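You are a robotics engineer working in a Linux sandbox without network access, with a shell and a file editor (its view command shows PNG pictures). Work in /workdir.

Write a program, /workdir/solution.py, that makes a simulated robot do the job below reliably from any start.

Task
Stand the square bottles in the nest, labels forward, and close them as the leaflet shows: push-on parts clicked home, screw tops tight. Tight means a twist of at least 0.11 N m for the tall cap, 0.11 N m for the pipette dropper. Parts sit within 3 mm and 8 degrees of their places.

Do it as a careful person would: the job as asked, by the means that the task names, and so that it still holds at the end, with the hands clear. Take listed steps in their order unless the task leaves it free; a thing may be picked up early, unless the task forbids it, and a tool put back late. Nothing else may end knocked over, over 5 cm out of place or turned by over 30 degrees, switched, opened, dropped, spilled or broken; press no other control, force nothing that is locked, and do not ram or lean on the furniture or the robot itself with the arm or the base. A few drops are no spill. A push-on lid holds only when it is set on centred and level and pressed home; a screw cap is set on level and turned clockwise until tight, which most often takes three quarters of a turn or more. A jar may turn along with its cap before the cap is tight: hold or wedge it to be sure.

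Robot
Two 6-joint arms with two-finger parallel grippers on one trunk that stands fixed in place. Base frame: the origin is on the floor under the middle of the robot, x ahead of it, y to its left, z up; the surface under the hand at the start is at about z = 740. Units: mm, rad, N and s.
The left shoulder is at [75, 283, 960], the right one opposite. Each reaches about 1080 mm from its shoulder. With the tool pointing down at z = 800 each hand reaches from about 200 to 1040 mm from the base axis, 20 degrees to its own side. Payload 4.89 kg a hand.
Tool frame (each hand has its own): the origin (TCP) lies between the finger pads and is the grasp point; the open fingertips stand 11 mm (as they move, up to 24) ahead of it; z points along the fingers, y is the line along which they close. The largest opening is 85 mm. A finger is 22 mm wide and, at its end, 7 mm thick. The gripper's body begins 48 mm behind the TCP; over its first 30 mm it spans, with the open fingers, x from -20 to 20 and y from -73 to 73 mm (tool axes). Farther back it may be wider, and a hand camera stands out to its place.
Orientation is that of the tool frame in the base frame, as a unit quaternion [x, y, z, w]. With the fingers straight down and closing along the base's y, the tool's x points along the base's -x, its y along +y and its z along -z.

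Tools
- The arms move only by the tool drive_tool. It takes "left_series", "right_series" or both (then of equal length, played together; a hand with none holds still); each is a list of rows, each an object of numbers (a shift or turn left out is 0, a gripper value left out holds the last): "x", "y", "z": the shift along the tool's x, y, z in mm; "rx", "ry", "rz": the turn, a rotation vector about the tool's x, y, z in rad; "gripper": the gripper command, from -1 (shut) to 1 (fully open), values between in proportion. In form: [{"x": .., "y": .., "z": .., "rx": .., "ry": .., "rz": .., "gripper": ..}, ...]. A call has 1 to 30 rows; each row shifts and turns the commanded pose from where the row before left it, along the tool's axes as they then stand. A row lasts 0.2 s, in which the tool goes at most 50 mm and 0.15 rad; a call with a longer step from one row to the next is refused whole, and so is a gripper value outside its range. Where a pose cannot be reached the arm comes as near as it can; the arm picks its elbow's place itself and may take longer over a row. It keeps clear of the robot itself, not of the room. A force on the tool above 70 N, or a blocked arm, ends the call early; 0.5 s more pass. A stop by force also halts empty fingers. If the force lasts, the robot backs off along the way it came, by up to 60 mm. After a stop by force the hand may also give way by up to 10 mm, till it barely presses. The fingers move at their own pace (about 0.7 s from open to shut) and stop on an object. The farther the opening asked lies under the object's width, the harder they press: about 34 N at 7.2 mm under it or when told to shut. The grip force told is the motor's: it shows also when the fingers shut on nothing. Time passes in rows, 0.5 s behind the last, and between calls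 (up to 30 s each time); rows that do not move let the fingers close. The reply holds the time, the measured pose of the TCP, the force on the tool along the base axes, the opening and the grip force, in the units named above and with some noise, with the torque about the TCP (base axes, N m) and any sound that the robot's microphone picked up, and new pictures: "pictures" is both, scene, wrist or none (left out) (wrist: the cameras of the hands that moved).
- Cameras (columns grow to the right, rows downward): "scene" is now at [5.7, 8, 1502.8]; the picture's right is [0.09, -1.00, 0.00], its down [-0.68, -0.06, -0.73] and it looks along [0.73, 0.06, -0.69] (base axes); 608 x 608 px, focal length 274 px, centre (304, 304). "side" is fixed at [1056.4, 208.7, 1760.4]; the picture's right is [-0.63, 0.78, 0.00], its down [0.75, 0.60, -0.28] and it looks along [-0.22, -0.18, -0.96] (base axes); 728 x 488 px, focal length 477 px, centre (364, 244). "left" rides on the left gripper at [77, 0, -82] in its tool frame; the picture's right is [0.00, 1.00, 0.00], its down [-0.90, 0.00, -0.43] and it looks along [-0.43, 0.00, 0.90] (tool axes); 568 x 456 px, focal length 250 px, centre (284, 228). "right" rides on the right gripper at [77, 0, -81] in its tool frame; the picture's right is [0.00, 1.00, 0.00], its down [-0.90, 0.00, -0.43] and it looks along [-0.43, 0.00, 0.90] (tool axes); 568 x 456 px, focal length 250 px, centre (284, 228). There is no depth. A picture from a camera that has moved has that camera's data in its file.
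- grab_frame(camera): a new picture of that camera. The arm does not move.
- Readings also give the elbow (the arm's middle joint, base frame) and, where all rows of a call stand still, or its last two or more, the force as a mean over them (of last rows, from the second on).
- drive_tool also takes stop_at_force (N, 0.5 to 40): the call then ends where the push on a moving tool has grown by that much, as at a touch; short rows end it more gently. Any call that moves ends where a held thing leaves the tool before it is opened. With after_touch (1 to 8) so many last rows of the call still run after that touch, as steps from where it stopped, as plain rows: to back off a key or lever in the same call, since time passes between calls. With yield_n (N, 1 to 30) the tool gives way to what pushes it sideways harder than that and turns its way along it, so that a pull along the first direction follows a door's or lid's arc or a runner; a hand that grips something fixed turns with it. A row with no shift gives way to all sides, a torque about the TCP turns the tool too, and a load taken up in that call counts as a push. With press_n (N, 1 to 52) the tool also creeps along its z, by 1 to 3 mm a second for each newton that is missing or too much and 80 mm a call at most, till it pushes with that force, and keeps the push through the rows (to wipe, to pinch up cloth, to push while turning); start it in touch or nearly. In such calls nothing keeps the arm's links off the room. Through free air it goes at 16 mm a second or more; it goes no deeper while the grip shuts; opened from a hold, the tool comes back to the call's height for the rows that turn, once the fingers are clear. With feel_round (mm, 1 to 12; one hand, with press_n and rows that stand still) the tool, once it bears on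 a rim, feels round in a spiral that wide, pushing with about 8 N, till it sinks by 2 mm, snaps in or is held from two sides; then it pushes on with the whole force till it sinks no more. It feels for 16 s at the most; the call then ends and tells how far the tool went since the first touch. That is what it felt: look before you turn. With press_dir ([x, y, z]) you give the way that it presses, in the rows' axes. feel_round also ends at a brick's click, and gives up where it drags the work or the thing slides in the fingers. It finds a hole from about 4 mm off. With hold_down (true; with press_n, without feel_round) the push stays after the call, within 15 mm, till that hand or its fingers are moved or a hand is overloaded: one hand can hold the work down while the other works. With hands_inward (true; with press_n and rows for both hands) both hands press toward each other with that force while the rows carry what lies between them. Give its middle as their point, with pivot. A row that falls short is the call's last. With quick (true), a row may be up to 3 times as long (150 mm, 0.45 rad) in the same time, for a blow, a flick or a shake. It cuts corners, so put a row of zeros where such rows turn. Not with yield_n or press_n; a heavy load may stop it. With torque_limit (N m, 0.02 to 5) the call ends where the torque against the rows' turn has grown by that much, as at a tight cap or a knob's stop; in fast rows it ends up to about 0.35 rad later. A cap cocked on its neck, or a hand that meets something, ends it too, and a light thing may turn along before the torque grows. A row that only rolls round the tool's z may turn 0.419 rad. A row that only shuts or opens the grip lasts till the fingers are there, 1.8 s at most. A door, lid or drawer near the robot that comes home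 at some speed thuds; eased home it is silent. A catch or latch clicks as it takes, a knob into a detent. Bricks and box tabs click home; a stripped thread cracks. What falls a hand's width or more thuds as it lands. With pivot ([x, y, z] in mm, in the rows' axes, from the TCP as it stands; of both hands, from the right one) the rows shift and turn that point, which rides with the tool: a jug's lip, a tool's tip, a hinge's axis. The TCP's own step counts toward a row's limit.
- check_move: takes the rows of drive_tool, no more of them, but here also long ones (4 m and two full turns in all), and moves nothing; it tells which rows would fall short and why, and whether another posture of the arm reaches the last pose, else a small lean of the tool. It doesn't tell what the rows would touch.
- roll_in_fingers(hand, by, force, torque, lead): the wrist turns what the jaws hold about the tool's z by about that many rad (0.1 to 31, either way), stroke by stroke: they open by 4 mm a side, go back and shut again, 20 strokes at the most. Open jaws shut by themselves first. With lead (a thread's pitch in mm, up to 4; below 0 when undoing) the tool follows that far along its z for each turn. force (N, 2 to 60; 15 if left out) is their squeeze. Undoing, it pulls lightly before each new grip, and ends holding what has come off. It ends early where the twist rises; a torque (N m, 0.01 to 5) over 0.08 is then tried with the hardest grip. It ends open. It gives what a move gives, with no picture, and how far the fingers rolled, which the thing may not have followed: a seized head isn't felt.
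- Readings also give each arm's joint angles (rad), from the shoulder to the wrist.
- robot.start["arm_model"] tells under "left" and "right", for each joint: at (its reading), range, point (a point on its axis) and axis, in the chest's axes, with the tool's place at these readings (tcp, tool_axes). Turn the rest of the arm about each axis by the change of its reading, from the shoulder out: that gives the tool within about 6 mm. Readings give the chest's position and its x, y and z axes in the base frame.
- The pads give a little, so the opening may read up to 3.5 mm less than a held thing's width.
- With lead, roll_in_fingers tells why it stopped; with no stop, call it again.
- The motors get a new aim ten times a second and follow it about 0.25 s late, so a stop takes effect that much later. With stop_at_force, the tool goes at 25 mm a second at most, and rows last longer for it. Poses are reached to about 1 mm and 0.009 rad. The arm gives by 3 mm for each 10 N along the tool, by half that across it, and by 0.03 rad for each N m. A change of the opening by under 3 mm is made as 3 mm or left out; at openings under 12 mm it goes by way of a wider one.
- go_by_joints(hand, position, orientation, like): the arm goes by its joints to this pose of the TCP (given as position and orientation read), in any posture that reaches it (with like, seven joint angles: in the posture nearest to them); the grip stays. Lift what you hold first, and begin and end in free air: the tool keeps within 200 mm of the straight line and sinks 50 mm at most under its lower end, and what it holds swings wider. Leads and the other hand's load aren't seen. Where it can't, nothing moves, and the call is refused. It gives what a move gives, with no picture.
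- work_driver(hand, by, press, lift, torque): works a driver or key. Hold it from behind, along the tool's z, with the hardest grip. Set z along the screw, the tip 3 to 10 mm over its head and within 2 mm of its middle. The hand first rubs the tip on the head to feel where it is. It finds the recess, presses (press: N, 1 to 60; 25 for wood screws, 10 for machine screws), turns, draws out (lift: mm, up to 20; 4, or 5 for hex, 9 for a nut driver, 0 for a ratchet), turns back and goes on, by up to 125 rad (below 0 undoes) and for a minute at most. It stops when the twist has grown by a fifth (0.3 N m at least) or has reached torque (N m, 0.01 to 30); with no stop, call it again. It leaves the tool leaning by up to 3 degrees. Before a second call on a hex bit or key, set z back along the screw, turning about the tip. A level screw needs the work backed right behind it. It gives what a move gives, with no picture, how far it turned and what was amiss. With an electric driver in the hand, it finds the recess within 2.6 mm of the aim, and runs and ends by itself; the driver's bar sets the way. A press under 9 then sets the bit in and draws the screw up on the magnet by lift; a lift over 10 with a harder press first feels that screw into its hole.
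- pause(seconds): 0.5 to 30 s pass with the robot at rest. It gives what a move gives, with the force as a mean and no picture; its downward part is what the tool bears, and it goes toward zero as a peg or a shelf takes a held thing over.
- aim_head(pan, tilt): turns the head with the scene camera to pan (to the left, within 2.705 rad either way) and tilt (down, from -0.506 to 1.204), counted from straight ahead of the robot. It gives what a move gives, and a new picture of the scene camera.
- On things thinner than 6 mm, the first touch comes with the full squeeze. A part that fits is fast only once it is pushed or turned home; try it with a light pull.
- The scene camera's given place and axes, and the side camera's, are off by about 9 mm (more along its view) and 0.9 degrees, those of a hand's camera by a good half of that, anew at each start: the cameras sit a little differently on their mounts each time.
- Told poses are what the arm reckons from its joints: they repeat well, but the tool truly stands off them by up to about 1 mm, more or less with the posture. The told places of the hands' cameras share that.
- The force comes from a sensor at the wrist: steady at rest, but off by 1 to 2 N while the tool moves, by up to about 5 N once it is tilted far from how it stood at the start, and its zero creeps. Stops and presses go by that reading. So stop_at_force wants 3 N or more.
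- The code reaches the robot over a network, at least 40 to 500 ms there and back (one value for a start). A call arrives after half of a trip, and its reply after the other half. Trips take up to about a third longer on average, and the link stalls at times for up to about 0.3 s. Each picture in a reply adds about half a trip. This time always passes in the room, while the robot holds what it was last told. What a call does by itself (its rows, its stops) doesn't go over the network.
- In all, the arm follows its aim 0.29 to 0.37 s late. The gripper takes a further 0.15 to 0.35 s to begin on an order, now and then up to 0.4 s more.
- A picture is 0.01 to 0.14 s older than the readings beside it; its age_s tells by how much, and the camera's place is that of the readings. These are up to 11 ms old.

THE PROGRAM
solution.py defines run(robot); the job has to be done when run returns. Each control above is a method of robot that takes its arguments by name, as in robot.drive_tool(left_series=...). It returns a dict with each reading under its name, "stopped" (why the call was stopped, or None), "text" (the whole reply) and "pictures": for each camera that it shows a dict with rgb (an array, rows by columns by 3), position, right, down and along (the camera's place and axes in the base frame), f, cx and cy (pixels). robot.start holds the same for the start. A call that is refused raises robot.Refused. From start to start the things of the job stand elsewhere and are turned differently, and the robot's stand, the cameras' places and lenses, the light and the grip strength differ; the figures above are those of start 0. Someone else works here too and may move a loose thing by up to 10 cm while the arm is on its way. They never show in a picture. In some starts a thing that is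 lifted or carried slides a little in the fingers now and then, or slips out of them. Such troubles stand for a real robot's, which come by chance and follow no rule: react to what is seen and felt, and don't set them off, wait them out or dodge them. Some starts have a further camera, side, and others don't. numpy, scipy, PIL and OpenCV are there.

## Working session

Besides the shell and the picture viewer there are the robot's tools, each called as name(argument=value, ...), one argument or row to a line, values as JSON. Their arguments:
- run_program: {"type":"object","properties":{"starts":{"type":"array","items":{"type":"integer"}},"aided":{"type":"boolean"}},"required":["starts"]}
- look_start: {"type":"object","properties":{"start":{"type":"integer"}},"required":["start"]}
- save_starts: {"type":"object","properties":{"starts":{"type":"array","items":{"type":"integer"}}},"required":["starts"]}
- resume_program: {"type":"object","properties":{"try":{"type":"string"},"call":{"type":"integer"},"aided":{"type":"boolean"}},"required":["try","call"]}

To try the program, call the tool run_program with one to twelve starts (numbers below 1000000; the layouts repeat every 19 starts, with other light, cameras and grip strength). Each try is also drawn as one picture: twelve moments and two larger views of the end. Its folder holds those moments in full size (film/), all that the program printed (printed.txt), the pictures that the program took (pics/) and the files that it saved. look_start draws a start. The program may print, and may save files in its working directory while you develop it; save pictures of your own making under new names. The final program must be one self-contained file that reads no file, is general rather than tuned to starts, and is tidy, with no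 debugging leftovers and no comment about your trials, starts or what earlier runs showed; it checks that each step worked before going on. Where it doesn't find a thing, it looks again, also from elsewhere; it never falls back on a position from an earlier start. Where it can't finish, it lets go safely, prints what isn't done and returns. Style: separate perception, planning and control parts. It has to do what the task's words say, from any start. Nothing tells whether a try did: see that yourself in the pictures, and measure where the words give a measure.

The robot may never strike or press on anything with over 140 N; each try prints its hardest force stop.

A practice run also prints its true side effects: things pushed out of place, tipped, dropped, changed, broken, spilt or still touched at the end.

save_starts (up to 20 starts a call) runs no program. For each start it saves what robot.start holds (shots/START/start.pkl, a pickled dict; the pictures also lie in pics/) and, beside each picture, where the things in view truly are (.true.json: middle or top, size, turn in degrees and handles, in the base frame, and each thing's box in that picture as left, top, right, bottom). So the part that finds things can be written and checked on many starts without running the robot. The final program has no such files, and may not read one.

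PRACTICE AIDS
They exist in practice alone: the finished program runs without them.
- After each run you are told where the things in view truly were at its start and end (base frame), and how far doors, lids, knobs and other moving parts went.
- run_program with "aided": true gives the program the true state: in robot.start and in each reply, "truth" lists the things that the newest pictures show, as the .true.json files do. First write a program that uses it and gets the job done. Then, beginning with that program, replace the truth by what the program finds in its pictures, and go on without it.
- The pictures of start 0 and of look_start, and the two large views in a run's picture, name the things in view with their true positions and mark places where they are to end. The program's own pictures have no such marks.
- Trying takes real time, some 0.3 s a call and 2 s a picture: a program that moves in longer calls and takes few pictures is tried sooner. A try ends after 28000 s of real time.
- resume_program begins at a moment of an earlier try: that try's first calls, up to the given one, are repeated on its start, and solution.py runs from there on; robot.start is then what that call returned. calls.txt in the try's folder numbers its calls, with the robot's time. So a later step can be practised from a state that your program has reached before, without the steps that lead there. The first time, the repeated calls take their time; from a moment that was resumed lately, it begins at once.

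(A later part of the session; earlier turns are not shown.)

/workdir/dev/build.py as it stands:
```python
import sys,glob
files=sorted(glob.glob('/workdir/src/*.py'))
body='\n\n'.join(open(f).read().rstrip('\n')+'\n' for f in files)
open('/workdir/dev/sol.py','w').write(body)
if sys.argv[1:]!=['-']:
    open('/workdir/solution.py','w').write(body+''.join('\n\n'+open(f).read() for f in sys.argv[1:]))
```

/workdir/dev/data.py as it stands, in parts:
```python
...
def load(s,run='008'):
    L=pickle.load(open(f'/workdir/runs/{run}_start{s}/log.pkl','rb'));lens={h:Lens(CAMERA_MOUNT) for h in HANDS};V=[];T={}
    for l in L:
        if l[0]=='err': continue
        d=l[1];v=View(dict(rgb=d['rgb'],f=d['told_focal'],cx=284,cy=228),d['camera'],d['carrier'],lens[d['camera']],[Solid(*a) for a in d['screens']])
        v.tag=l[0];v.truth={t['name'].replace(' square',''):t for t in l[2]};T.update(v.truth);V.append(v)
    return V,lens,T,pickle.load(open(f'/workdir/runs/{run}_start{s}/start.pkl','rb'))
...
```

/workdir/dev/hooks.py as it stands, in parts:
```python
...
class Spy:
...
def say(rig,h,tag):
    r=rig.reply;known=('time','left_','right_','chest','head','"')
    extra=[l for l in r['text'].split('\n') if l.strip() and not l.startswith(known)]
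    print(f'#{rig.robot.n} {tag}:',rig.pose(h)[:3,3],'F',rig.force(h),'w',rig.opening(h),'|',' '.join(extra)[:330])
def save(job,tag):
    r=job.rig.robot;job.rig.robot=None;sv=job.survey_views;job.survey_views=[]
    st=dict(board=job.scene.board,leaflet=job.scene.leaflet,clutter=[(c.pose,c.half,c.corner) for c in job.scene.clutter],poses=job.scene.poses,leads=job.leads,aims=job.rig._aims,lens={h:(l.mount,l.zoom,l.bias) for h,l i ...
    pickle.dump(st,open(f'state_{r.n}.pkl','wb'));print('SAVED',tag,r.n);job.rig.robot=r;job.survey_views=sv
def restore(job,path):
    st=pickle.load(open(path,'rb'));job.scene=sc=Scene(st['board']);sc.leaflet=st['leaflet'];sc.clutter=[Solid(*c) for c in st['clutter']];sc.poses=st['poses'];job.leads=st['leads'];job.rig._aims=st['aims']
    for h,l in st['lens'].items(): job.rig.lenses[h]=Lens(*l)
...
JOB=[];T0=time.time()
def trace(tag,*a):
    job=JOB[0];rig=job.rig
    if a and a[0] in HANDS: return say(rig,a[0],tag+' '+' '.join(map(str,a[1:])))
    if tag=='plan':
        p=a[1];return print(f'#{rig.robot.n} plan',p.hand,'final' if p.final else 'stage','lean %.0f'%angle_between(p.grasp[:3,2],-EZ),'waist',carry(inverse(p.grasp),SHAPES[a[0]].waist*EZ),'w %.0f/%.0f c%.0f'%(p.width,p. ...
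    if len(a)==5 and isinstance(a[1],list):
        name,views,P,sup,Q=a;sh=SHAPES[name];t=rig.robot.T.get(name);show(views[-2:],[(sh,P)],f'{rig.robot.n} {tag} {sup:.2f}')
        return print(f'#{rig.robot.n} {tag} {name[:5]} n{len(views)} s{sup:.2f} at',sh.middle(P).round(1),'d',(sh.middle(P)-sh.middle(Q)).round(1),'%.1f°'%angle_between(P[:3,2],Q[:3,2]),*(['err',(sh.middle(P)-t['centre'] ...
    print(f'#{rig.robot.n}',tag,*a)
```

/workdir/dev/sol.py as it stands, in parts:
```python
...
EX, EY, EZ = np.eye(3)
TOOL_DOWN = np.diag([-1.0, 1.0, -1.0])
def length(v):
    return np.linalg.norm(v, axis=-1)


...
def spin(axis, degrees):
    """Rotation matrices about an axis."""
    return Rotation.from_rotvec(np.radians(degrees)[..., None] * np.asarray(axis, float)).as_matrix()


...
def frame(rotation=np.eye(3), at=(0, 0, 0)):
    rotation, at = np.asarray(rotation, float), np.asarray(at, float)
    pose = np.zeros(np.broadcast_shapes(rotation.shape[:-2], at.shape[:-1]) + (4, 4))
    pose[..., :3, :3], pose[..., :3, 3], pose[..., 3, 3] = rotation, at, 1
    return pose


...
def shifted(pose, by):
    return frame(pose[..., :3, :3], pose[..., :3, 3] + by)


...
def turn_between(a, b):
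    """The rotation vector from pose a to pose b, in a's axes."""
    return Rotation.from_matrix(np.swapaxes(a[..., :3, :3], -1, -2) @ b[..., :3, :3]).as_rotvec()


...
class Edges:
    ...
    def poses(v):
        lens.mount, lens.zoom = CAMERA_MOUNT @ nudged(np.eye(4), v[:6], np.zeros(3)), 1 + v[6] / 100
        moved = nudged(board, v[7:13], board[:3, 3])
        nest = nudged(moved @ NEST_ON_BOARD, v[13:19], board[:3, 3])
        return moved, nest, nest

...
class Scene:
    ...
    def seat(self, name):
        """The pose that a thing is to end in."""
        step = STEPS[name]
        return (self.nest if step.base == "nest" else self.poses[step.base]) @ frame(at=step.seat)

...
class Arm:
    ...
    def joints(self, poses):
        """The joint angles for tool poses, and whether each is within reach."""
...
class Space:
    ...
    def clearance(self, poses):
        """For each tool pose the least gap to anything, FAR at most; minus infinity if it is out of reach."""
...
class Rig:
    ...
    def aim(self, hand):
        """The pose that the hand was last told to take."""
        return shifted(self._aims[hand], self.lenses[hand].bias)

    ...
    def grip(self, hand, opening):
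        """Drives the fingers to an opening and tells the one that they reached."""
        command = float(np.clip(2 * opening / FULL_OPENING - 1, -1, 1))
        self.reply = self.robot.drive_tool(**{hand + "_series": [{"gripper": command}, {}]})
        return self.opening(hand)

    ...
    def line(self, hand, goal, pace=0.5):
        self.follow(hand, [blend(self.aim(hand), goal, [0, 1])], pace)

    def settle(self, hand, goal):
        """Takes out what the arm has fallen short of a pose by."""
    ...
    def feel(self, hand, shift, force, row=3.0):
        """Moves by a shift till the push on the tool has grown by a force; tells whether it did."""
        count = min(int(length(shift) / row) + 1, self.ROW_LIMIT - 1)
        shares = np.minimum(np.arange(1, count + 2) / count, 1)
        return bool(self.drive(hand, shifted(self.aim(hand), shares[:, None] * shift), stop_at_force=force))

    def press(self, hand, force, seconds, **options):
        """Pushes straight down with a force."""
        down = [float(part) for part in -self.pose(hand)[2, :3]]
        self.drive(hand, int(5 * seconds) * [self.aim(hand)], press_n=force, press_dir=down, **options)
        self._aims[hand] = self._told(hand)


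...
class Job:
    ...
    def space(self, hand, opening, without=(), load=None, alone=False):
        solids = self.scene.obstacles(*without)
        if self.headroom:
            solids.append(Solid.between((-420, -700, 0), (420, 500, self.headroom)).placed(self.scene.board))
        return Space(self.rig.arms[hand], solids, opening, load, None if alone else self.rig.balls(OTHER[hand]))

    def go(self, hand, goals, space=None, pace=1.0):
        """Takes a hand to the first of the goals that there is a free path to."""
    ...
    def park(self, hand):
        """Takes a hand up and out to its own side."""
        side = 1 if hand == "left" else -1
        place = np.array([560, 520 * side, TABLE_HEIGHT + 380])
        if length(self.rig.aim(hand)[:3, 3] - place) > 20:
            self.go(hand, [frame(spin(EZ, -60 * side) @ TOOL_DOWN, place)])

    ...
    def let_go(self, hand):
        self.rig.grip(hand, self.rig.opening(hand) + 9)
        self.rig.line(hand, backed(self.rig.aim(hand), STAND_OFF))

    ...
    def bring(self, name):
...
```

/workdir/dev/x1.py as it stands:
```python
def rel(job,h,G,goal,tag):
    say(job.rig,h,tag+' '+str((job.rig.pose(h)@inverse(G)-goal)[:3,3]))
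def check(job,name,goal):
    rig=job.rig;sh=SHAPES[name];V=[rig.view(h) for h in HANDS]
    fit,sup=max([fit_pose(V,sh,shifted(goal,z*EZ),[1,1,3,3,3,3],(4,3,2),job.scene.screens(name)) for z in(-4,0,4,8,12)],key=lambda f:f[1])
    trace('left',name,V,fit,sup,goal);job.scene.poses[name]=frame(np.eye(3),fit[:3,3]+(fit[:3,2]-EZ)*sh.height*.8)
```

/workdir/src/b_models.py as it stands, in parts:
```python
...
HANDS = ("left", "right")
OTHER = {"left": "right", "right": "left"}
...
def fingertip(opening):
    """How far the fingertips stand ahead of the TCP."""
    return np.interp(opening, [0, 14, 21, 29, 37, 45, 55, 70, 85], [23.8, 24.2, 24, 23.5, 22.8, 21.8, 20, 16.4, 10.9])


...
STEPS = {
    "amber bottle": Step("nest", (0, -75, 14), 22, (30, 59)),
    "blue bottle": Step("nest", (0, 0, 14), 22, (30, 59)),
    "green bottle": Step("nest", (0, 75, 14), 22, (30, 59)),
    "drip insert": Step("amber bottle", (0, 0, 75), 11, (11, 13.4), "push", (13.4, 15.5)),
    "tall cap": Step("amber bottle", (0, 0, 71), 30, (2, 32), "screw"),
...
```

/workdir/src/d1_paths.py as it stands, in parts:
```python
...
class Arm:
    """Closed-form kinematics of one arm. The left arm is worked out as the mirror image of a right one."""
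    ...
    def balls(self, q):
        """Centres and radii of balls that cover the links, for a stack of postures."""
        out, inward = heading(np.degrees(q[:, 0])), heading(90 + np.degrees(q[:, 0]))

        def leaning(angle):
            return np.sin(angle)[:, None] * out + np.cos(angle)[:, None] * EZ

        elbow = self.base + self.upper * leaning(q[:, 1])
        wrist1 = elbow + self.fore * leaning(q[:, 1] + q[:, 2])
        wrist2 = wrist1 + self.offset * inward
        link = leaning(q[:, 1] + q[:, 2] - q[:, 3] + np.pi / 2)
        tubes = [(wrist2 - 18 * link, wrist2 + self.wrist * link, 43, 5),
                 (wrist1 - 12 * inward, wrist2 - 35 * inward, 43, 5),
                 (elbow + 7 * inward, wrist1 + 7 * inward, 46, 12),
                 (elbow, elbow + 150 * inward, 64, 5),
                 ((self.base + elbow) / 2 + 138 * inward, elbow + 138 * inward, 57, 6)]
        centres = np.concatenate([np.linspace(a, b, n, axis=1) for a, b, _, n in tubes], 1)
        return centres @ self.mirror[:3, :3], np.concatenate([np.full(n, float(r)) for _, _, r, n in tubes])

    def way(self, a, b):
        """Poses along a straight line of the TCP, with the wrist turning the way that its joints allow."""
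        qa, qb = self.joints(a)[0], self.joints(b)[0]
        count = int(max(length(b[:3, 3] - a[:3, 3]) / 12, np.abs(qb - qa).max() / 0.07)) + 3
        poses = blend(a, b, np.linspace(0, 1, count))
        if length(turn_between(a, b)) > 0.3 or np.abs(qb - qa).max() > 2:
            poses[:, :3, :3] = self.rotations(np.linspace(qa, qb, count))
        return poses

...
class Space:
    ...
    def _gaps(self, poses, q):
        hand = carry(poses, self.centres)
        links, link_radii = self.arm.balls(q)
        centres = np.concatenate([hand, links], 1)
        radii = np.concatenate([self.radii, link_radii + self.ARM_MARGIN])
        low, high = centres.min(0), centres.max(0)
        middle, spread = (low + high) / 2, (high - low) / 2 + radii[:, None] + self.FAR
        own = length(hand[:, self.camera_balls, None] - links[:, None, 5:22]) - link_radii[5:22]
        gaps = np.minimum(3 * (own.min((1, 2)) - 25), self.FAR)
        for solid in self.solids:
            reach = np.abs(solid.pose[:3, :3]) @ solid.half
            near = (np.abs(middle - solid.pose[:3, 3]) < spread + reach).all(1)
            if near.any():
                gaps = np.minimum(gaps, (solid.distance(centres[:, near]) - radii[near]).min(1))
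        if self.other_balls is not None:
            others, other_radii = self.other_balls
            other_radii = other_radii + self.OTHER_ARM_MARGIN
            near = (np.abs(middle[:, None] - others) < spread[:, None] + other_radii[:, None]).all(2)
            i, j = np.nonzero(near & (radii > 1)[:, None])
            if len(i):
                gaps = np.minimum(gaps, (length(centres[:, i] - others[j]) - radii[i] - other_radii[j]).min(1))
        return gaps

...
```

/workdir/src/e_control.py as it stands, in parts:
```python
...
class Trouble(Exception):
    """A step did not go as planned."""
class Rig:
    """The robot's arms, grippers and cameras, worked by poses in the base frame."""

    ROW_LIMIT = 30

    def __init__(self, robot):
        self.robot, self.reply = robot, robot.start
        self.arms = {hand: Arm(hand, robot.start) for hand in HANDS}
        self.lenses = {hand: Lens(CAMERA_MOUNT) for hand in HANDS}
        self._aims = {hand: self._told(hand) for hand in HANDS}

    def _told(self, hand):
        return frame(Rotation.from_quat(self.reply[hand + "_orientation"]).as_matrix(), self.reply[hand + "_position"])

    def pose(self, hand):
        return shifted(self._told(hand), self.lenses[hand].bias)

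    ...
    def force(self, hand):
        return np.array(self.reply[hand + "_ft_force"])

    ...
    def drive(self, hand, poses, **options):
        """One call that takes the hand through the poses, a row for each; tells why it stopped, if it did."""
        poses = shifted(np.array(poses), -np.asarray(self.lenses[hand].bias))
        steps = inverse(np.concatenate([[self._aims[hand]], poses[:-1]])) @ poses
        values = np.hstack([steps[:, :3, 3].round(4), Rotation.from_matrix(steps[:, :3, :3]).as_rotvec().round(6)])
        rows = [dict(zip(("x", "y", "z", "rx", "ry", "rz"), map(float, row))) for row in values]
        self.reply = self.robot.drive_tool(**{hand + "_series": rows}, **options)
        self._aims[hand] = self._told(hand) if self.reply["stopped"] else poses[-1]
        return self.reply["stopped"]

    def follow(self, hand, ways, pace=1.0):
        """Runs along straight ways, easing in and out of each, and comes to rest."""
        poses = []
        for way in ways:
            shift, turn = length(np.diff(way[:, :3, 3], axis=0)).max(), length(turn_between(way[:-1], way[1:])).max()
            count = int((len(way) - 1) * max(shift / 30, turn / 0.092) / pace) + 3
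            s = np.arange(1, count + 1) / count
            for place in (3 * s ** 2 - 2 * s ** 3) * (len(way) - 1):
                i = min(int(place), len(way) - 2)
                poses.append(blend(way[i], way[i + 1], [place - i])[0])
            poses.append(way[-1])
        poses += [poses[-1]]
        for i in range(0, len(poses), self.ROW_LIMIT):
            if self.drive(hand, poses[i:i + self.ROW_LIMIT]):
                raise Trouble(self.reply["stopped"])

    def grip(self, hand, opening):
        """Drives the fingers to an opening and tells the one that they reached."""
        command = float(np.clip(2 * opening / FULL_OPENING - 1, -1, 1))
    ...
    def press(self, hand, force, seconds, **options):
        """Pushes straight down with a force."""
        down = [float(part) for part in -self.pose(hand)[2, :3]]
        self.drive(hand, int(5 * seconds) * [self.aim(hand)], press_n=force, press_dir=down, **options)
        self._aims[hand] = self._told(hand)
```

```bash
cd /workdir && python3 - <<'E'
import re
p='src/d1_paths.py';s=open(p).read()
a=s.index("        tubes = [(wrist2");b=s.index("    def way(self")
s=s[:a]+'''        tubes = [(wrist2 - 18 * link, wrist2 + self.wrist * link, 43, 43, 5),
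                 (wrist1 + 45 * inward, wrist2 - 35 * inward, 43, 43, 3)]
        tubes += [(wrist1 + a * inward, elbow + b * inward, 49, 66, 11) for a, b in ((-24, 0), (30, 42))]
        tubes += [(elbow + a * inward, (2 * self.base + elbow) / 3 + a * inward, 68, 68, 8) for a in (108, 174)]
        centres = np.concatenate([np.linspace(a, b, n, axis=1) for a, b, _, _, n in tubes], 1)
        return centres @ self.mirror[:3, :3], np.concatenate([np.linspace(*tube[2:]) for tube in tubes])

'''+s[b:]
s=s.replace("links[:, None, 5:22]) - link_radii[5:22]","links[:, None, 5:30]) - link_radii[5:30]").replace("3 * (own.min((1, 2)) - 25)","3 * (own.min((1, 2)) - 22)")
open(p,'w').write(s)
E
cat > dev/x4.py <<'E'
def run(robot):
    job=Job(Spy(robot));JOB.append(job);rig=job.rig;restore(job,'/workdir/runs/011_start4/state_176.pkl');rig.robot.n=176
    name='drip insert';h='right';goal=job.scene.seat(name);P=job.scene.poses[name]
    rig.grip(h,0)
    G=frame(TOOL_DOWN,(26+fingertip(0))*EZ)
    rig.line(h,shifted(P@G,6*EZ));rig.settle(h,shifted(P@G,6*EZ))
    rig.feel(h,-12*EZ,4,1.0);rel(job,h,G,goal,'feel')
    for f in (8,15,25,35,50):
        rig.press(h,f,2);rel(job,h,G,goal,'press%d'%f)
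    rig.line(h,shifted(rig.aim(h),40*EZ));rel(job,h,G,goal,'up')
    job.scene.poses[name]=goal
    name='tall cap';p,G,goal=job.bring(name);save(job,name);pickle.dump((p.hand,G,goal,p.goal),open('held.pkl','wb'));h=p.hand
    rig.feel(h,-45*EZ,5,1.6);rel(job,h,G,goal,'feel');save(job,name)
    job.let_go(h);check(job,name,goal);save(job,name)
E
python3 dev/build.py dev/hooks.py dev/x1.py dev/x4.py; tail -2 runs/011_start4/calls.txt
```

```text
175 519.5 s drive_tool
176 521.8 s drive_tool
```

resume_program(
  try="011_start4",
  call=176,
  aided=true,
)

```text
start 4: the program crashed; ended at 526 s after 2 calls; force stops 0; side effects: closure drip is still touched; picture: runs/012_start4/film.png
truly, at the start (base frame, mm): amber square bottle middle [849.0, -263.0, 791.0], turned -112.0 degrees; blue square bottle middle [762.0, -230.0, 791.0], turned -156.0 degrees; green square bottle middle [644.0, -239.0, 791.0], turned 95.0 degrees; drip insert middle [892.0, 110.0, 750.0], turned -141.0 degrees; tall cap middle [853.0, 279.0, 764.0], turned 86.0 degrees; pour spout middle [784.0, 139.0, 761.0], turned -100.0 degrees; dust cap middle [697.0, 219.0, 755.0], turned -24.0 degrees; pipette dropper middle [580.0, 266.0, 762.0], turned -20.0 degrees; cheesecloth middle [670.0, -509.0, 768.0], its own corners [[686.0, -491.0, 749.0], [727.0, -401.0, 744.0], [694.0, -574.0, 770.0], [630.0, -658.0, 741.0]], 21% lying open; closure trial leaflet middle [443.0, -36.0, 873.0], turned 89.0 degrees; bottle nest middle [740.0, -10.0, 766.0], turned 90.0 degrees; closure trial board middle [720.0, -10.0, 770.0], turned 90.0 degrees; marker pen middle [500.0, 560.0, 909.0], turned -170.0 degrees
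truly, at the end (base frame, mm): amber square bottle middle [743.0, -85.0, 806.0], turned 90.0 degrees; blue square bottle middle [741.0, -10.0, 805.0], turned 91.0 degrees; green square bottle middle [741.0, 65.0, 805.0], turned 89.0 degrees; drip insert middle [747.0, -85.0, 852.0], turned -161.0 degrees; tall cap middle [853.0, 279.0, 764.0], turned 86.0 degrees; pour spout middle [784.0, 139.0, 761.0], turned -100.0 degrees; pipette dropper middle [580.0, 266.0, 762.0], turned -20.0 degrees; bottle nest middle [740.0, -10.0, 766.0], turned 90.0 degrees; closure trial board middle [720.0, -10.0, 770.0], turned 90.0 degrees; marker pen middle [500.0, 560.0, 909.0], turned -170.0 degrees; stapler arm middle [740.0, 558.0, 941.0], turned to -0.0 degrees (shut 0.0, open 9.0); stapler middle [740.0, 560.0, 916.0], turned -100.0 degrees; closure trial leaflet middle [441.0, -39.0, 873.0], turned 90.0 degrees; PACKED stamp middle [580.0, 780.0, 935.0], turned -90.0 degrees; ink pad middle [460.0, 750.0, 907.0], turned -90.0 degrees; tape dispenser middle [950.0, 550.0, 936.0], turned -90.0 degrees
truly, parts that move: stapler arm turns from 0 (shut) to 9 (open) degrees: -0 at the start, -0 to -0 on the way, -0 at the end
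Traceback (most recent call last):
  File "solution.py", line 1681, in run
    rig.line(h,shifted(P@G,6*EZ));rig.settle(h,shifted(P@G,6*EZ))
                                  ~~~~~~~~~~^^^^^^^^^^^^^^^^^^^^^
  File "solution.py", line 1356, in settle
    raise Trouble("the arm did not get there")
<run_path>.Trouble: the arm did not get there
```

```bash
cd /workdir && python3 - <<'E'
p='src/e_control.py';s=open(p).read()
s=s.replace('''press_n=force, press_dir=down, **options)
        self._aims[hand] = self._told(hand)
''','''press_n=force, press_dir=down, **options)
        self._reckon(hand)

    def _reckon(self, hand):
        """Works out a hand's aim from its pose and from how far the arm gives under its load."""
        told = self._told(hand)
        self._aims[hand] = told @ frame(at=-self.GIVE * (self.force(hand) @ told[:3, :3]))
''').replace("    ROW_LIMIT = 30\n","    ROW_LIMIT = 30\n    GIVE = np.array([0.15, 0.15, 0.3])\n")
open(p,'w').write(s)
p='dev/x4.py';s=open(p).read()
s=s.replace("    rig.grip(h,0)\n","    rig._reckon(h);rig.grip(h,0)\n").replace("rig.line(h,shifted(rig.aim(h),40*EZ));","rig.line(h,shifted(rig.pose(h),30*EZ));print(rig.aim(h)-rig.pose(h));rig._reckon(h);")
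open(p,'w').write(s)
p='dev/hooks.py';s=open(p).read()
s=s.replace("known=('time','left_','right_','chest','head','\"')","known=('time','left_','right_','chest','head','\"','left joints','right joints','hardest')")
s=s.replace("' '.join(extra)[:330])","' '.join(extra).replace('the force on the tool changed by as much as was asked; the commanded pose now lies on the row\\'s line, as far along as the tool got','touch')[:400])")
open(p,'w').write(s)
E
python3 dev/build.py dev/hooks.py dev/x1.py dev/x4.py
```

```text
(no output)
```

resume_program(
  try="011_start4",
  call=176,
  aided=true,
)

```text
start 4: the program crashed; ended at 621 s after 33 calls; force stops 0; side effects: closure cap is still touched; picture: runs/013_start4/film.png
truly, at the start (base frame, mm): amber square bottle middle [849.0, -263.0, 791.0], turned -112.0 degrees; blue square bottle middle [762.0, -230.0, 791.0], turned -156.0 degrees; green square bottle middle [644.0, -239.0, 791.0], turned 95.0 degrees; drip insert middle [892.0, 110.0, 750.0], turned -141.0 degrees; tall cap middle [853.0, 279.0, 764.0], turned 86.0 degrees; pour spout middle [784.0, 139.0, 761.0], turned -100.0 degrees; dust cap middle [697.0, 219.0, 755.0], turned -24.0 degrees; pipette dropper middle [580.0, 266.0, 762.0], turned -20.0 degrees; cheesecloth middle [670.0, -509.0, 768.0], its own corners [[686.0, -491.0, 749.0], [727.0, -401.0, 744.0], [694.0, -574.0, 770.0], [630.0, -658.0, 741.0]], 21% lying open; closure trial leaflet middle [443.0, -36.0, 873.0], turned 89.0 degrees; bottle nest middle [740.0, -10.0, 766.0], turned 90.0 degrees; closure trial board middle [720.0, -10.0, 770.0], turned 90.0 degrees; marker pen middle [500.0, 560.0, 909.0], turned -170.0 degrees
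truly, at the end (base frame, mm): amber square bottle middle [741.0, -85.0, 805.0], turned 90.0 degrees; blue square bottle middle [741.0, -10.0, 805.0], turned 91.0 degrees; green square bottle middle [741.0, 65.0, 805.0], turned 89.0 degrees; drip insert middle [741.0, -85.0, 851.0], turned -161.0 degrees; tall cap middle [741.0, -85.0, 893.0], turned 56.0 degrees; pour spout middle [784.0, 139.0, 761.0], turned -100.0 degrees; dust cap middle [697.0, 219.0, 755.0], turned -24.0 degrees; pipette dropper middle [580.0, 266.0, 762.0], turned -20.0 degrees; bottle nest middle [740.0, -10.0, 766.0], turned 90.0 degrees; closure trial board middle [720.0, -10.0, 770.0], turned 90.0 degrees; closure trial leaflet middle [441.0, -39.0, 873.0], turned 90.0 degrees; cheesecloth middle [670.0, -509.0, 768.0], its own corners [[686.0, -491.0, 749.0], [727.0, -401.0, 744.0], [694.0, -574.0, 770.0], [630.0, -658.0, 741.0]], 21% lying open
truly, parts that move: stapler arm turns from 0 (shut) to 9 (open) degrees: -0 at the start, -0 to -0 on the way, -0 at the end
#181 feel [ 0.56 -0.22  1.8 ]: [741.33 -84.85 889.3 ] F [-0.2  0.3  1. ] w 0.0 | stopped in row 10 (right hand): touch
#182 press8 [ 0.95 -0.13  1.4 ]: [741.33 -84.85 888.9 ] F [ 0.  -0.5  8. ] w 0.0 | 
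#183 press15 [ 1.15 -0.23  0.2 ]: [741.53 -84.95 887.7 ] F [-1.2 -0.6 14. ] w 0.0 | heard: snap
#184 press25 [ 1.55 -0.13 -0.1 ]: [741.73 -85.05 887.4 ] F [-2.2  0.4 24.1] w 0.0 | 
#185 press35 [ 1.95  0.07 -0.2 ]: [742.03 -84.85 887.3 ] F [-5.2 -0.4 34.5] w 0.0 | 
#186 press50 [ 2.35  0.57 -0.3 ]: [742.23 -84.35 887.2 ] F [-7.7 -2.6 49.8] w 0.0 | 
[[ 0.   -0.    0.01  2.3 ]
 [ 0.    0.   -0.    1.9 ]
 [-0.01 -0.    0.   11.2 ]
 [ 0.    0.    0.    0.  ]]
#187 up [-0.35 -1.33 18.5 ]: [739.93 -86.25 906.  ] F [ 0.4 -0.2 -0.4] w 0.0 | 
#194 seen tall  n3 s1.00 at [853.5 278.6 764.6] d [0. 0. 0.] 0.0° err [ 0.5 -0.4  0.6] 0 67s
#194 plan left final lean 0 waist [ 0.    0.   16.51] w 29/44 c-4 goal [740. -85. 834.] z [ 0.  0. -1.]
#198 pre tall  n1 s0.82 at [853.5 278.7 764.6] d [ 0.   0.1 -0. ] 0.2° err [ 0.5 -0.3  0.6] 0 77s
#202 shut [0.27 0.16 0.95]: [853.77 278.85 781.6 ] F [-0.4  0.3  0.2] w 29.1 | 
#208 held tall  n2 s0.74 at [738.5 -85.2 902.7] d [-1.2  0.2  0.1] 0.6° err [-1.5 -0.2 -0.3] 0 114s
Traceback (most recent call last):
  File "solution.py", line 1693, in run
    name='tall cap';p,G,goal=job.bring(name);save(job,name);pickle.dump((p.hand,G,goal,p.goal),open('held.pkl','wb'));h=p.hand
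                             ~~~~~~~~~^^^^^^
  File "solution.py", line 1622, in bring
    return plan, *self.hover(name, plan, grasp)
                  ~~~~~~~~~~^^^^^^^^^^^^^^^^^^^
  File "solution.py", line 1610, in hover
    rig.settle(hand, tool)
    ~~~~~~~~~~^^^^^^^^^^^^
  File "solution.py", line 1357, in settle
    raise Trouble("the arm did not get there")
<run_path>.Trouble: the arm did not get there
```

```bash
cd /workdir && python3 - <<'E'
p='src/e_control.py';s=open(p).read()
s=s.replace('''        self._aims[hand] = self._told(hand) if self.reply["stopped"] else poses[-1]
        return self.reply["stopped"]
''','''        self._aims[hand] = poses[-1]
        if self.reply["stopped"]:
            self._reckon(hand, 0)
        return self.reply["stopped"]
''')
a=s.index("    def _reckon(self")
s=s[:a]+'''    def _reckon(self, hand, slack):
        """Sets a hand's aim to where it stands, as far as the two differ by more than the arm's usual error."""
        told, aim = self._told(hand), self._aims[hand]
        rotation = (told if length(turn_between(told, aim)) > 0.02 else aim)[:3, :3]
        self._aims[hand] = frame(rotation, (told if length((told - aim)[:3, 3]) > slack else aim)[:3, 3])
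'''
s=s.replace("press_dir=down, **options)\n        self._reckon(hand)\n","press_dir=down, **options)\n        self._reckon(hand, 0)\n        self._aims[hand] = shifted(self._aims[hand], -self.GIVE * self.force(hand)[2] * EZ)\n").replace("GIVE = np.array([0.15, 0.15, 0.3])","GIVE = 0.5")
s=s.replace('''                raise Trouble(self.reply["stopped"])
''','''                raise Trouble(self.reply["stopped"])
        trace("lag", hand)
        self._reckon(hand, 2.5)
''')
open(p,'w').write(s)
p='dev/hooks.py';s=open(p).read()
s=s.replace("    if a and a[0] in HANDS:","    if tag=='lag': return open('lag.txt','a').write(f'{rig.robot.n} {a[0]} {(rig.pose(a[0])-rig.aim(a[0]))[:3,3]} {1000*rig.aim(a[0])[:3,:3]@turn_between(rig.aim(a[0]),rig.pose(a[0]))} at {rig.pose(a[0])[:3,3].round()}\\n')\n    if a and a[0] in HANDS:")
open(p,'w').write(s)
E
cat > dev/x4.py <<'E'
def top(job,name,h,z,opening):
    rig=job.rig;P=job.scene.poses[name];rig.grip(h,opening)
    tools=frame(spin(EZ,np.arange(0,360,15))@TOOL_DOWN,P[:3,3]+z*EZ);sp=job.space(h,opening,[name])
    q=sp.arm.joints(tools)[0];c=np.abs(q[:,5])+1e3*(sp.clearance(tools)<1);T=tools[c.argmin()]
    job.go(h,[shifted(T,40*EZ)]);rig.settle(h,shifted(T,40*EZ));return T
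def screw(job,name,h,goal):
    rig=job.rig;job.park(OTHER[h]);z=STEPS[name].band[1]-17+fingertip(29);T=top(job,name,h,z,42);G=frame(T[:3,:3],z*EZ)
    rig.feel(h,-40*EZ,5);rel(job,h,G,goal,'at');save(job,name)
    for k in range(2):
        t=rig.reply['time'];rig.reply=rig.robot.roll_in_fingers(hand=h,by=12.0,force=15,torque=0.2,lead=3.0);rig._reckon(h,0);rel(job,h,G,goal,'roll %.0fs %s'%(rig.reply['time']-t,rig.reply[h+'_torque']))
        print(rig.reply[h+'_joint angles'],list(rig.reply)[20:])
    rig.line(h,shifted(rig.aim(h),40*EZ));check(job,name,goal)
def push(job,name,h,goal):
    rig=job.rig;job.park(OTHER[h]);z,o=STEPS[name].ledge;z+=fingertip(o);T=top(job,name,h,z,o);G=frame(T[:3,:3],z*EZ)
    rig.feel(h,-50*EZ,4);rel(job,h,G,goal,'feel')
    for f in (10,20,35,50):
        rig.press(h,f,2);rel(job,h,G,goal,'press%d'%f)
        if 'heard' in rig.reply['text']: break
    rig.line(h,shifted(rig.pose(h),45*EZ));check(job,name,goal)
def run(robot):
    job=Job(Spy(robot));JOB.append(job);rig=job.rig;restore(job,'/workdir/runs/011_start4/state_176.pkl');rig.robot.n=176
    for h in HANDS: rig._aims[h]=rig._told(h)
    name='drip insert';h='right';goal=job.scene.seat(name);push(job,name,h,goal)
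    for name in list(STEPS)[4:]:
        p,G,goal=job.bring(name);h=p.hand;save(job,name);pickle.dump((p.hand,G,goal,p.goal),open(f'held_{rig.robot.n}.pkl','wb'))
        rig.feel(h,-(STEPS[name].entry+10)*EZ,4,1.6);rel(job,h,G,goal,'feel')
        job.let_go(h);check(job,name,goal);save(job,name)
        (screw if STEPS[name].fastening=='screw' else push)(job,name,h,goal);save(job,name)
E
python3 dev/build.py dev/hooks.py dev/x1.py dev/x4.py
```

```text
(no output)
```

resume_program(
  try="011_start4",
  call=176,
  aided=true,
)

```text
start 4: the program ran to its end; ended at 1150 s after 180 calls; force stops 0; side effects: none; picture: runs/014_start4/film.png
truly, at the start (base frame, mm): amber square bottle middle [849.0, -263.0, 791.0], turned -112.0 degrees; blue square bottle middle [762.0, -230.0, 791.0], turned -156.0 degrees; green square bottle middle [644.0, -239.0, 791.0], turned 95.0 degrees; drip insert middle [892.0, 110.0, 750.0], turned -141.0 degrees; tall cap middle [853.0, 279.0, 764.0], turned 86.0 degrees; pour spout middle [784.0, 139.0, 761.0], turned -100.0 degrees; dust cap middle [697.0, 219.0, 755.0], turned -24.0 degrees; pipette dropper middle [580.0, 266.0, 762.0], turned -20.0 degrees; cheesecloth middle [670.0, -509.0, 768.0], its own corners [[686.0, -491.0, 749.0], [727.0, -401.0, 744.0], [694.0, -574.0, 770.0], [630.0, -658.0, 741.0]], 21% lying open; closure trial leaflet middle [443.0, -36.0, 873.0], turned 89.0 degrees; bottle nest middle [740.0, -10.0, 766.0], turned 90.0 degrees; closure trial board middle [720.0, -10.0, 770.0], turned 90.0 degrees; marker pen middle [500.0, 560.0, 909.0], turned -170.0 degrees
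truly, at the end (base frame, mm): amber square bottle middle [740.0, -85.0, 805.0], turned 88.0 degrees; blue square bottle middle [741.0, -10.0, 805.0], turned 90.0 degrees; green square bottle middle [740.0, 64.0, 805.0], turned 90.0 degrees; drip insert middle [740.0, -85.0, 851.0], turned -163.0 degrees; tall cap middle [740.0, -85.0, 851.0], turned -35.0 degrees; pour spout middle [741.0, -10.0, 862.0], turned -147.0 degrees; dust cap middle [741.0, -10.0, 887.0], turned 81.0 degrees; pipette dropper middle [740.0, 64.0, 832.0], turned -30.0 degrees; bottle nest middle [740.0, -10.0, 766.0], turned 90.0 degrees; closure trial board middle [720.0, -10.0, 770.0], turned 90.0 degrees; closure trial leaflet middle [441.0, -39.0, 873.0], turned 90.0 degrees; cheesecloth middle [670.0, -509.0, 768.0], its own corners [[686.0, -491.0, 749.0], [727.0, -401.0, 744.0], [694.0, -574.0, 770.0], [630.0, -658.0, 741.0]], 21% lying open
truly, parts that move: stapler arm turns from 0 (shut) to 9 (open) degrees: -0 at the start, -0 to -0 on the way, -0 at the end
r [ 0.7  0.6 -0.2] 1 407s
SAVED dust cap 303
#304 feel [ 0.34 -0.26  3.58]: [751.07   6.15 895.6 ] F [-0.5  0.2 -0.2] w 14.8 | stopped in row 16 (left hand): touch
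#308 left dust  n2 s0.91 at [741.6  -9.9 888.9] d [ 0.  -0.2  4.2] 1.0° err [0.6 0.1 0.9] 0 425s
SAVED dust cap 308
#315 feel [ 0.03 -0.43  3.43]: [741.77 -10.25 921.5 ] F [-0.6  0.3  1.2] w 0.0 | stopped in row 16 (left hand): touch
#316 press10 [ 0.3  -0.37  3.13]: [741.87 -10.15 921.2 ] F [-0.1  0.5  9.9] w 0.0 | 
#317 press20 [ 0.26 -0.22  1.83]: [741.67  -9.95 919.9 ] F [-1.2  0.5 20. ] w 0.0 | heard: snap
#320 left dust  n2 s0.97 at [740.1  -9.6 890.8] d [-1.5  0.1  6. ] 0.5° err [-0.9  0.4  3.8] 0 466s
SAVED dust cap 320
#324 seen pipet n2 s1.00 at [580.4 265.3 762.7] d [0. 0. 0.] 0.0° err [ 0.4 -0.7  0.7] 90 478s
#324 plan left final lean 65 waist [-0.    0.   17.53] w 29/44 c45 goal [740.  65. 782.] z [-0.53 -0.73 -0.42]
#327 pre pipet n1 s0.71 at [580.4 265.2 762.8] d [-0.  -0.1  0.1] 0.5° err [ 0.4 -0.8  0.8] 90 494s
#331 shut [ 0.01 -0.43  0.36]: [589.67 282.85 779.  ] F [0.2 0.9 0.2] w 29.1 | 
#337 held pipet n2 s0.53 at [739.4  64.1 911.1] d [-0.9 -0.1 -0.8] 0.5° err [-0.6  0.1 -0.9] 2 533s
SAVED pipette dropper 339
#340 feel [0.24 0.18 5.14]: [750.67  77.75 855.7 ] F [-1.5 -0.1 -0.3] w 29.1 | stopped in row 28 (left hand): touch
#344 left pipet n2 s0.70 at [741.3  65.3 834.2] d [0.9 0.7 4.5] 0.6° err [ 0.3  0.3 -1.8] 0 552s
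SAVED pipette dropper 344
#351 at [1.11 0.84 3.81]: [741.27  65.75 862.5 ] F [-0.1  0.4  0.1] w 42.0 | 
SAVED pipette dropper 351
#352 roll 40s [-0.01, 0.08, 0.01] [-0.87  0.62  0.61]: [739.67  65.65 859.3 ] F [0.4 0.2 0.1] w 43.1 | fingers rolled: 8.046 strokes: 5 stopped: the twist at the wrist rose to the torque asked for
[0.302, 0.777, 0.0, 1.222, 1.998, 1.566, -0.805] ['right_elbow', 'chest position', 'chest axes', 'head pan, tilt', 'hardest press of base, trunk or arm so far', 'fingers rolled', 'strokes', 'truth', 'pictures']
#353 roll 13s [-0.06, 0.01, 0.02] [-1.12  0.95  0.81]: [739.37  65.85 859.5 ] F [0.  0.4 0.3] w 43.7 | fingers rolled: 0.122 strokes: 2 stopped: the twist at the wrist rose to the torque asked for
[0.304, 0.775, 0.0, 1.223, 2.0, 1.567, -1.007] ['right_elbow', 'chest position', 'chest axes', 'head pan, tilt', 'hardest press of base, trunk or arm so far', 'fingers rolled', 'strokes', 'truth', 'pictures']
#356 left pipet n2 s0.76 at [739.8  65.8 832.8] d [-0.6  1.3  3.1] 3.6° err [-0.2  1.8  0.8] 0 644s
SAVED pipette dropper 356
```

```bash
cd /workdir && head -58 runs/014_start4/printed.txt | cut -c1-200 | grep -v "right_elbow"; awk 'NR%3==0' runs/014_start4/lag.txt
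```

```text
#181 feel [ 0.52 -0.14  1.24]: [740.93 -84.95 876.5 ] F [ 0.1 -0.8  1.7] w 15.1 | stopped in row 16 (right hand): touch
#182 press10 [1.4  0.09 0.84]: [741.73 -84.65 876.1 ] F [-1.3 -1.2 10.4] w 15.1 | 
#183 press20 [ 0.98  0.4  -0.66]: [741.23 -84.35 874.6 ] F [-1.6 -1.6 19.5] w 15.1 | heard: snap
#186 left drip  n2 s0.78 at [739.8 -85.2 853.4] d [-0.7 -0.4  2.7] 0.6° err [-1.2 -0.2  2.4] 0 26s
#191 seen tall  n2 s1.00 at [853.4 278.8 764.9] d [0. 0. 0.] 0.0° err [ 0.4 -0.2  0.9] 0 39s
#191 plan left final lean 0 waist [-2.67 -0.   16.51] w 29/44 c-3 goal [740. -85. 834.] z [ 0.  0. -1.]
#195 pre tall  n1 s0.88 at [853.4 278.8 764.9] d [-0.1  0.   0. ] 0.4° err [ 0.4 -0.2  0.9] 0 49s
#199 shut [-0.32 -0.31  0.16]: [852.37 276.15 781.1 ] F [0.1 0.  0.4] w 28.8 | 
#205 held tall  n2 s0.82 at [739.3 -83.8 895.6] d [-0.4  1.  -1. ] 1.8° err [ 0.3  0.2 -0.4] 0 85s
SAVED tall cap 208
#209 feel [-0.38  0.07  4.85]: [737.87 -87.65 872.1 ] F [-0.2 -0.1  1.4] w 28.8 | stopped in row 23 (left hand): touch
#213 left tall  n2 s0.91 at [741.5 -84.5 855.6] d [1.  0.2 5.4] 0.5° err [ 0.5 -0.5  0.6] 0 108s
SAVED tall cap 213
#220 at [1.06 0.16 4.61]: [741.67 -84.35 876.8 ] F [0.4 0.  0.4] w 41.7 | 
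SAVED tall cap 220
#221 roll 40s [0.02, 0.08, 0.01] [ 0.57 -0.06  1.51]: [740.87 -84.25 873.7 ] F [0.6 0.  0.2] w 43.7 | fingers rolled: 7.592 strokes: 5 stopped: the twist at the wrist rose to the torque asked for
#222 roll 13s [0.03, 0.01, 0.02] [-0.08 -0.18  1.61]: [740.37 -84.35 873.8 ] F [ 0.  -0.2  0.3] w 42.8 | fingers rolled: 0.017 strokes: 2 stopped: the twist at the wrist rose to the torque asked for
#225 left tall  n2 s0.91 at [740.5 -84.7 852.9] d [0.  0.  2.7] 1.3° err [0.5 0.3 1.9] 0 193s
SAVED tall cap 225
#229 seen pour  n2 s1.00 at [784.6 138.7 760.9] d [0. 0. 0.] 0.0° err [ 0.6 -0.3 -0.1] 90 203s
#229 plan left stage lean 90 waist [ 0.  -9.   7.8] w 60/75 c70 goal [ 620. -172.  760.] z [ 0.  0. -1.]
#233 pre pour  n1 s0.49 at [784.5 138.6 761. ] d [-0.  -0.1  0.1] 0.2° err [ 0.5 -0.4  0. ] 90 214s
#237 shut [ 0.48 -0.37  0.02]: [784.97 138.25 768.7 ] F [-0.5  0.1  0.8] w 59.9 | 
#242 down [0.69 0.29 1.18]: [ 635.67 -198.45  768.8 ] F [0.  0.  0.6] w 59.9 | stopped in row 7 (left hand): touch
#250 seen pour  n2 s1.00 at [ 637.  -198.4  760.5] d [0. 0. 0.] 0.0° err [ 0.  -0.4 -0.5] 90 255s
#250 plan right final lean 20 waist [-2.67  0.   15.76] w 25/40 c7 goal [741. -10. 833.] z [ 0.3   0.17 -0.94]
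#254 pre pour  n1 s0.51 at [ 636.9 -198.4  760.5] d [-0.1  0.1  0. ] 0.5° err [-0.1 -0.4 -0.5] 90 268s
#258 shut [ 0.51 -0.26  0.4 ]: [ 639.83 -202.75  768.9 ] F [ 0.8 -1.2  1.2] w 24.9 | 
#264 held pour  n2 s0.56 at [739.8  -8.6 895.1] d [-0.1  1.   0.2] 2.4° err [0.8 0.4 0.1] 0 297s
SAVED pour spout 266
#267 feel [-0.15 -0.2   1.4 ]: [733.13 -14.65 868.9 ] F [ 0.4 -0.4  1.2] w 24.9 | stopped in row 17 (right hand): touch
#271 left pour  n2 s0.58 at [741.  -10.  862.8] d [ 0.2 -0.4  0.1] 1.4° err [ 1.   0.  -0.2] 0 312s
SAVED pour spout 271
#277 feel [-0.32  0.55  0.73]: [740.43  -9.05 883.7 ] F [ 1.  -0.3  1.1] w 14.0 | stopped in row 16 (right hand): touch
#278 press10 [0.17 0.29 0.43]: [740.63  -9.45 883.4 ] F [1.  0.4 9.8] w 14.0 | 
#279 press20 [ 0.72  0.31 -0.76]: [741.03  -9.05 882.2 ] F [-1.1 -0.8 20.5] w 14.3 | heard: snap
#282 left pour  n2 s0.58 at [741.6 -10.1 861.3] d [ 0.8 -0.5 -1.5] 1.2° err [ 0.6 -0.1 -0.7] 0 341s
SAVED pour spout 282
#287 seen dust  n2 s1.00 at [697.2 218.7 755.6] d [0. 0. 0.] 0.0° err [ 0.2 -0.3  0.6] 88 355s
#287 plan left final lean 78 waist [-2.67  0.   19.68] w 15/30 c50 goal [742. -10. 875.] z [-0.49 -0.85 -0.21]
#290 pre dust  n1 s0.98 at [697.3 218.8 755.5] d [ 0.1  0.1 -0.1] 0.4° err [ 0.3 -0.2  0.5] 88 368s
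#294 shut [0.8  0.15 0.16]: [699.97 224.45 774.5 ] F [0.1 0.7 0.3] w 14.8 | 
#300 held dust  n2 s0.91 at [741.7 -10.4 914.8] d [-0.4  0.7 -0.6] 1.4° err [ 0.7  0.6 -0.2] 1 407s
SAVED dust cap 303
#304 feel [ 0.34 -0.26  3.58]: [751.07   6.15 895.6 ] F [-0.5  0.2 -0.2] w 14.8 | stopped in row 16 (left hand): touch
#308 left dust  n2 s0.91 at [741.6  -9.9 888.9] d [ 0.  -0.2  4.2] 1.0° err [0.6 0.1 0.9] 0 425s
SAVED dust cap 308
#315 feel [ 0.03 -0.43  3.43]: [741.77 -10.25 921.5 ] F [-0.6  0.3  1.2] w 0.0 | stopped in row 16 (left hand): touch
#316 press10 [ 0.3  -0.37  3.13]: [741.87 -10.15 921.2 ] F [-0.1  0.5  9.9] w 0.0 | 
#317 press20 [ 0.26 -0.22  1.83]: [741.67  -9.95 919.9 ] F [-1.2  0.5 20. ] w 0.0 | heard: snap
#320 left dust  n2 s0.97 at [740.1  -9.6 890.8] d [-1.5  0.1  6. ] 0.5° err [-0.9  0.4  3.8] 0 466s
SAVED dust cap 320
#324 seen pipet n2 s1.00 at [580.4 265.3 762.7] d [0. 0. 0.] 0.0° err [ 0.4 -0.7  0.7] 90 478s
#324 plan left final lean 65 waist [-0.    0.   17.53] w 29/44 c45 goal [740.  65. 782.] z [-0.53 -0.73 -0.42]
#327 pre pipet n1 s0.71 at [580.4 265.2 762.8] d [-0.  -0.1  0.1] 0.5° err [ 0.4 -0.8  0.8] 90 494s
#331 shut [ 0.01 -0.43  0.36]: [589.67 282.85 779.  ] F [0.2 0.9 0.2] w 29.1 | 
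187 right [1.43 0.25 2.5 ] [-0.27  4.46  1.76] at [ 561. -520. 1122.]
194 left [-0.54 -0.43  0.26] [-5.51 -2.12 -1.97] at [852. 277. 826.]
204 right [-1.23 -0.25 -0.94] [-5.11  1.27  3.9 ] at [ 731. -196.  917.]
215 right [ 0.33 -0.65  0.5 ] [-1.73 -1.    4.49] at [ 560. -521. 1120.]
226 left [-0.1   0.22  0.79] [ 3.08 -3.03 -5.5 ] at [825. 158. 855.]
238 left [ 0.78 -0.52  0.17] [-0.25 -3.96  1.4 ] at [785. 138. 783.]
246 left [-0.53 -0.75  0.7 ] [-2.47  3.73  1.71] at [ 559.  519. 1121.]
253 right [-0.35 -0.88  0.35] [-4.13 -0.63  4.28] at [ 660. -240.  785.]
263 left [-1.13 -0.22 -0.05] [ 5.24 -1.71 -0.01] at [797.  44. 941.]
272 left [-1.33 -1.65  2.5 ] [ 5.47  1.46 -2.76] at [ 559.  518. 1123.]
283 right [ 0.83 -1.25  0.4 ] [ 2.   -3.46  4.49] at [ 561. -521. 1120.]
289 left [ 0.76 -0.12 -0.53] [ 4.19  2.56 -3.01] at [703. 233. 818.]
299 right [-1.01 -0.75 -0.05] [-3.25  3.24 -0.63] at [646.  26. 947.]
309 right [-0.37 -0.75  1.1 ] [-5.73  5.93  0.03] at [ 560. -521. 1121.]
321 left [0.18 0.77 0.93] [ 3.08  0.63 -5.15] at [701. 187. 809.]
332 left [0.42 0.98 1.64] [ 8.77 -2.07 -1.06] at [592. 286. 793.]
338 left [ 0.19 -0.93 -0.16] [ 4.74  6.47 -5.65] at [751.  77. 922.]
348 left [ 1.01  0.08 -0.01] [ 4.75  5.43 -3.04] at [742.  66. 903.]
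```

View /workdir/runs/014_start4/sheet0.png

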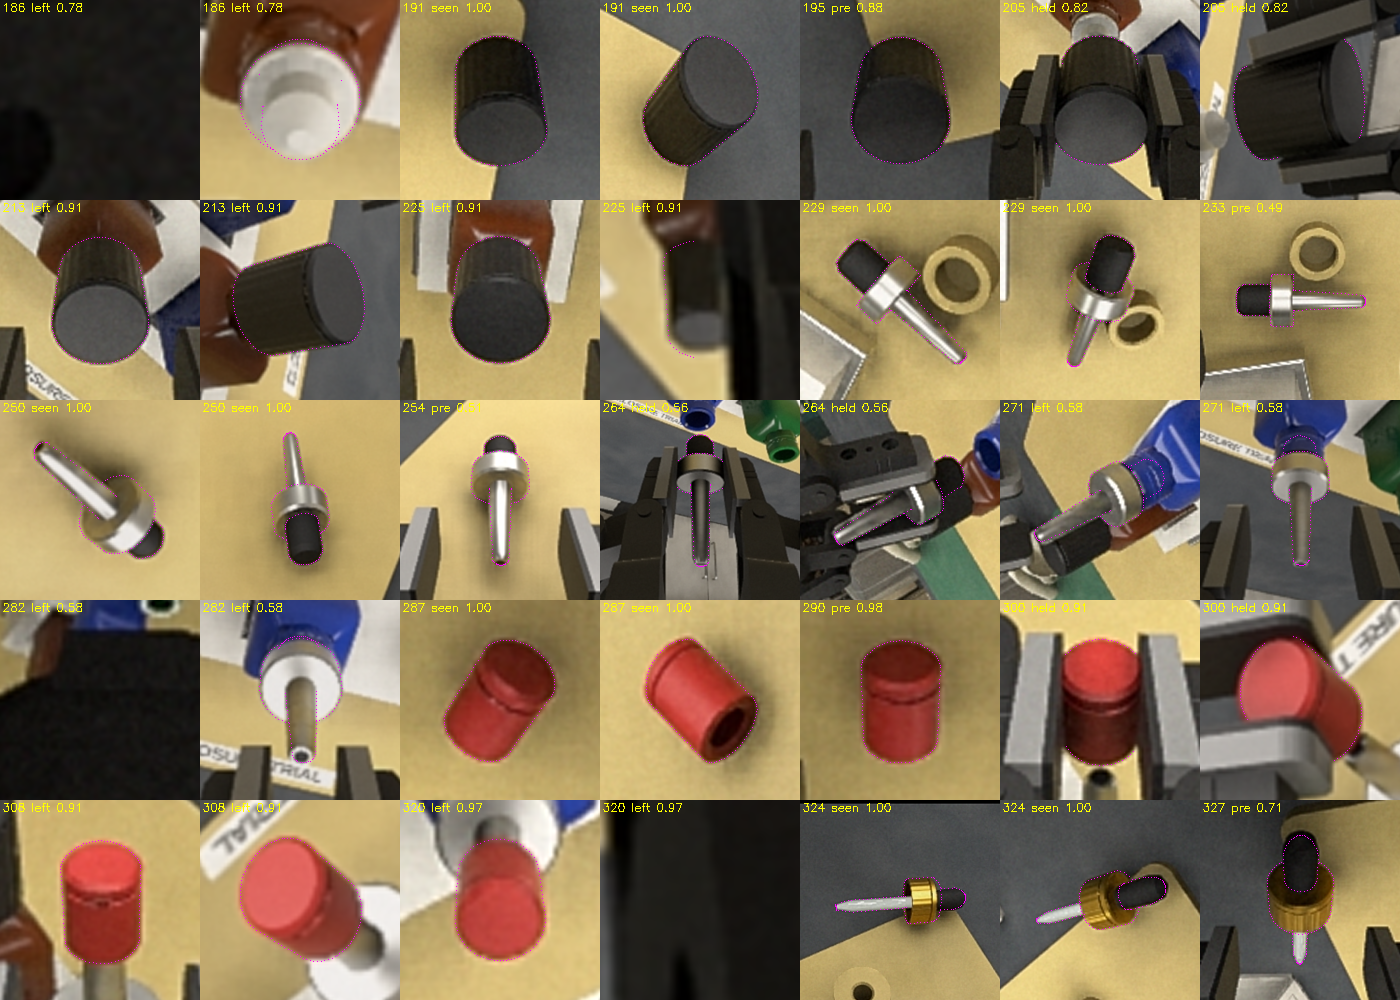

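```bash
cd /workdir
cat > dev/x5.py <<'E'
def run(robot):
    job=Job(Spy(robot));JOB.append(job);rig=job.rig;restore(job,'/workdir/runs/014_start4/state_220.pkl');rig.robot.n=220;h='left'
    for by,tq in ((12,.15),(3,.25),(3,.35),(3,.5),(3,.7),(3,1.0),(-12,1.5)):
        rig.reply=rig.robot.roll_in_fingers(hand=h,by=by,force=15 if by>0 else 40,torque=tq,lead=3.2*np.sign(by));say(rig,h,f'roll {tq}')
    print(list(rig.reply)[20:])
E
python3 dev/build.py dev/hooks.py dev/x1.py dev/x5.py
```

```text
(no output)
```

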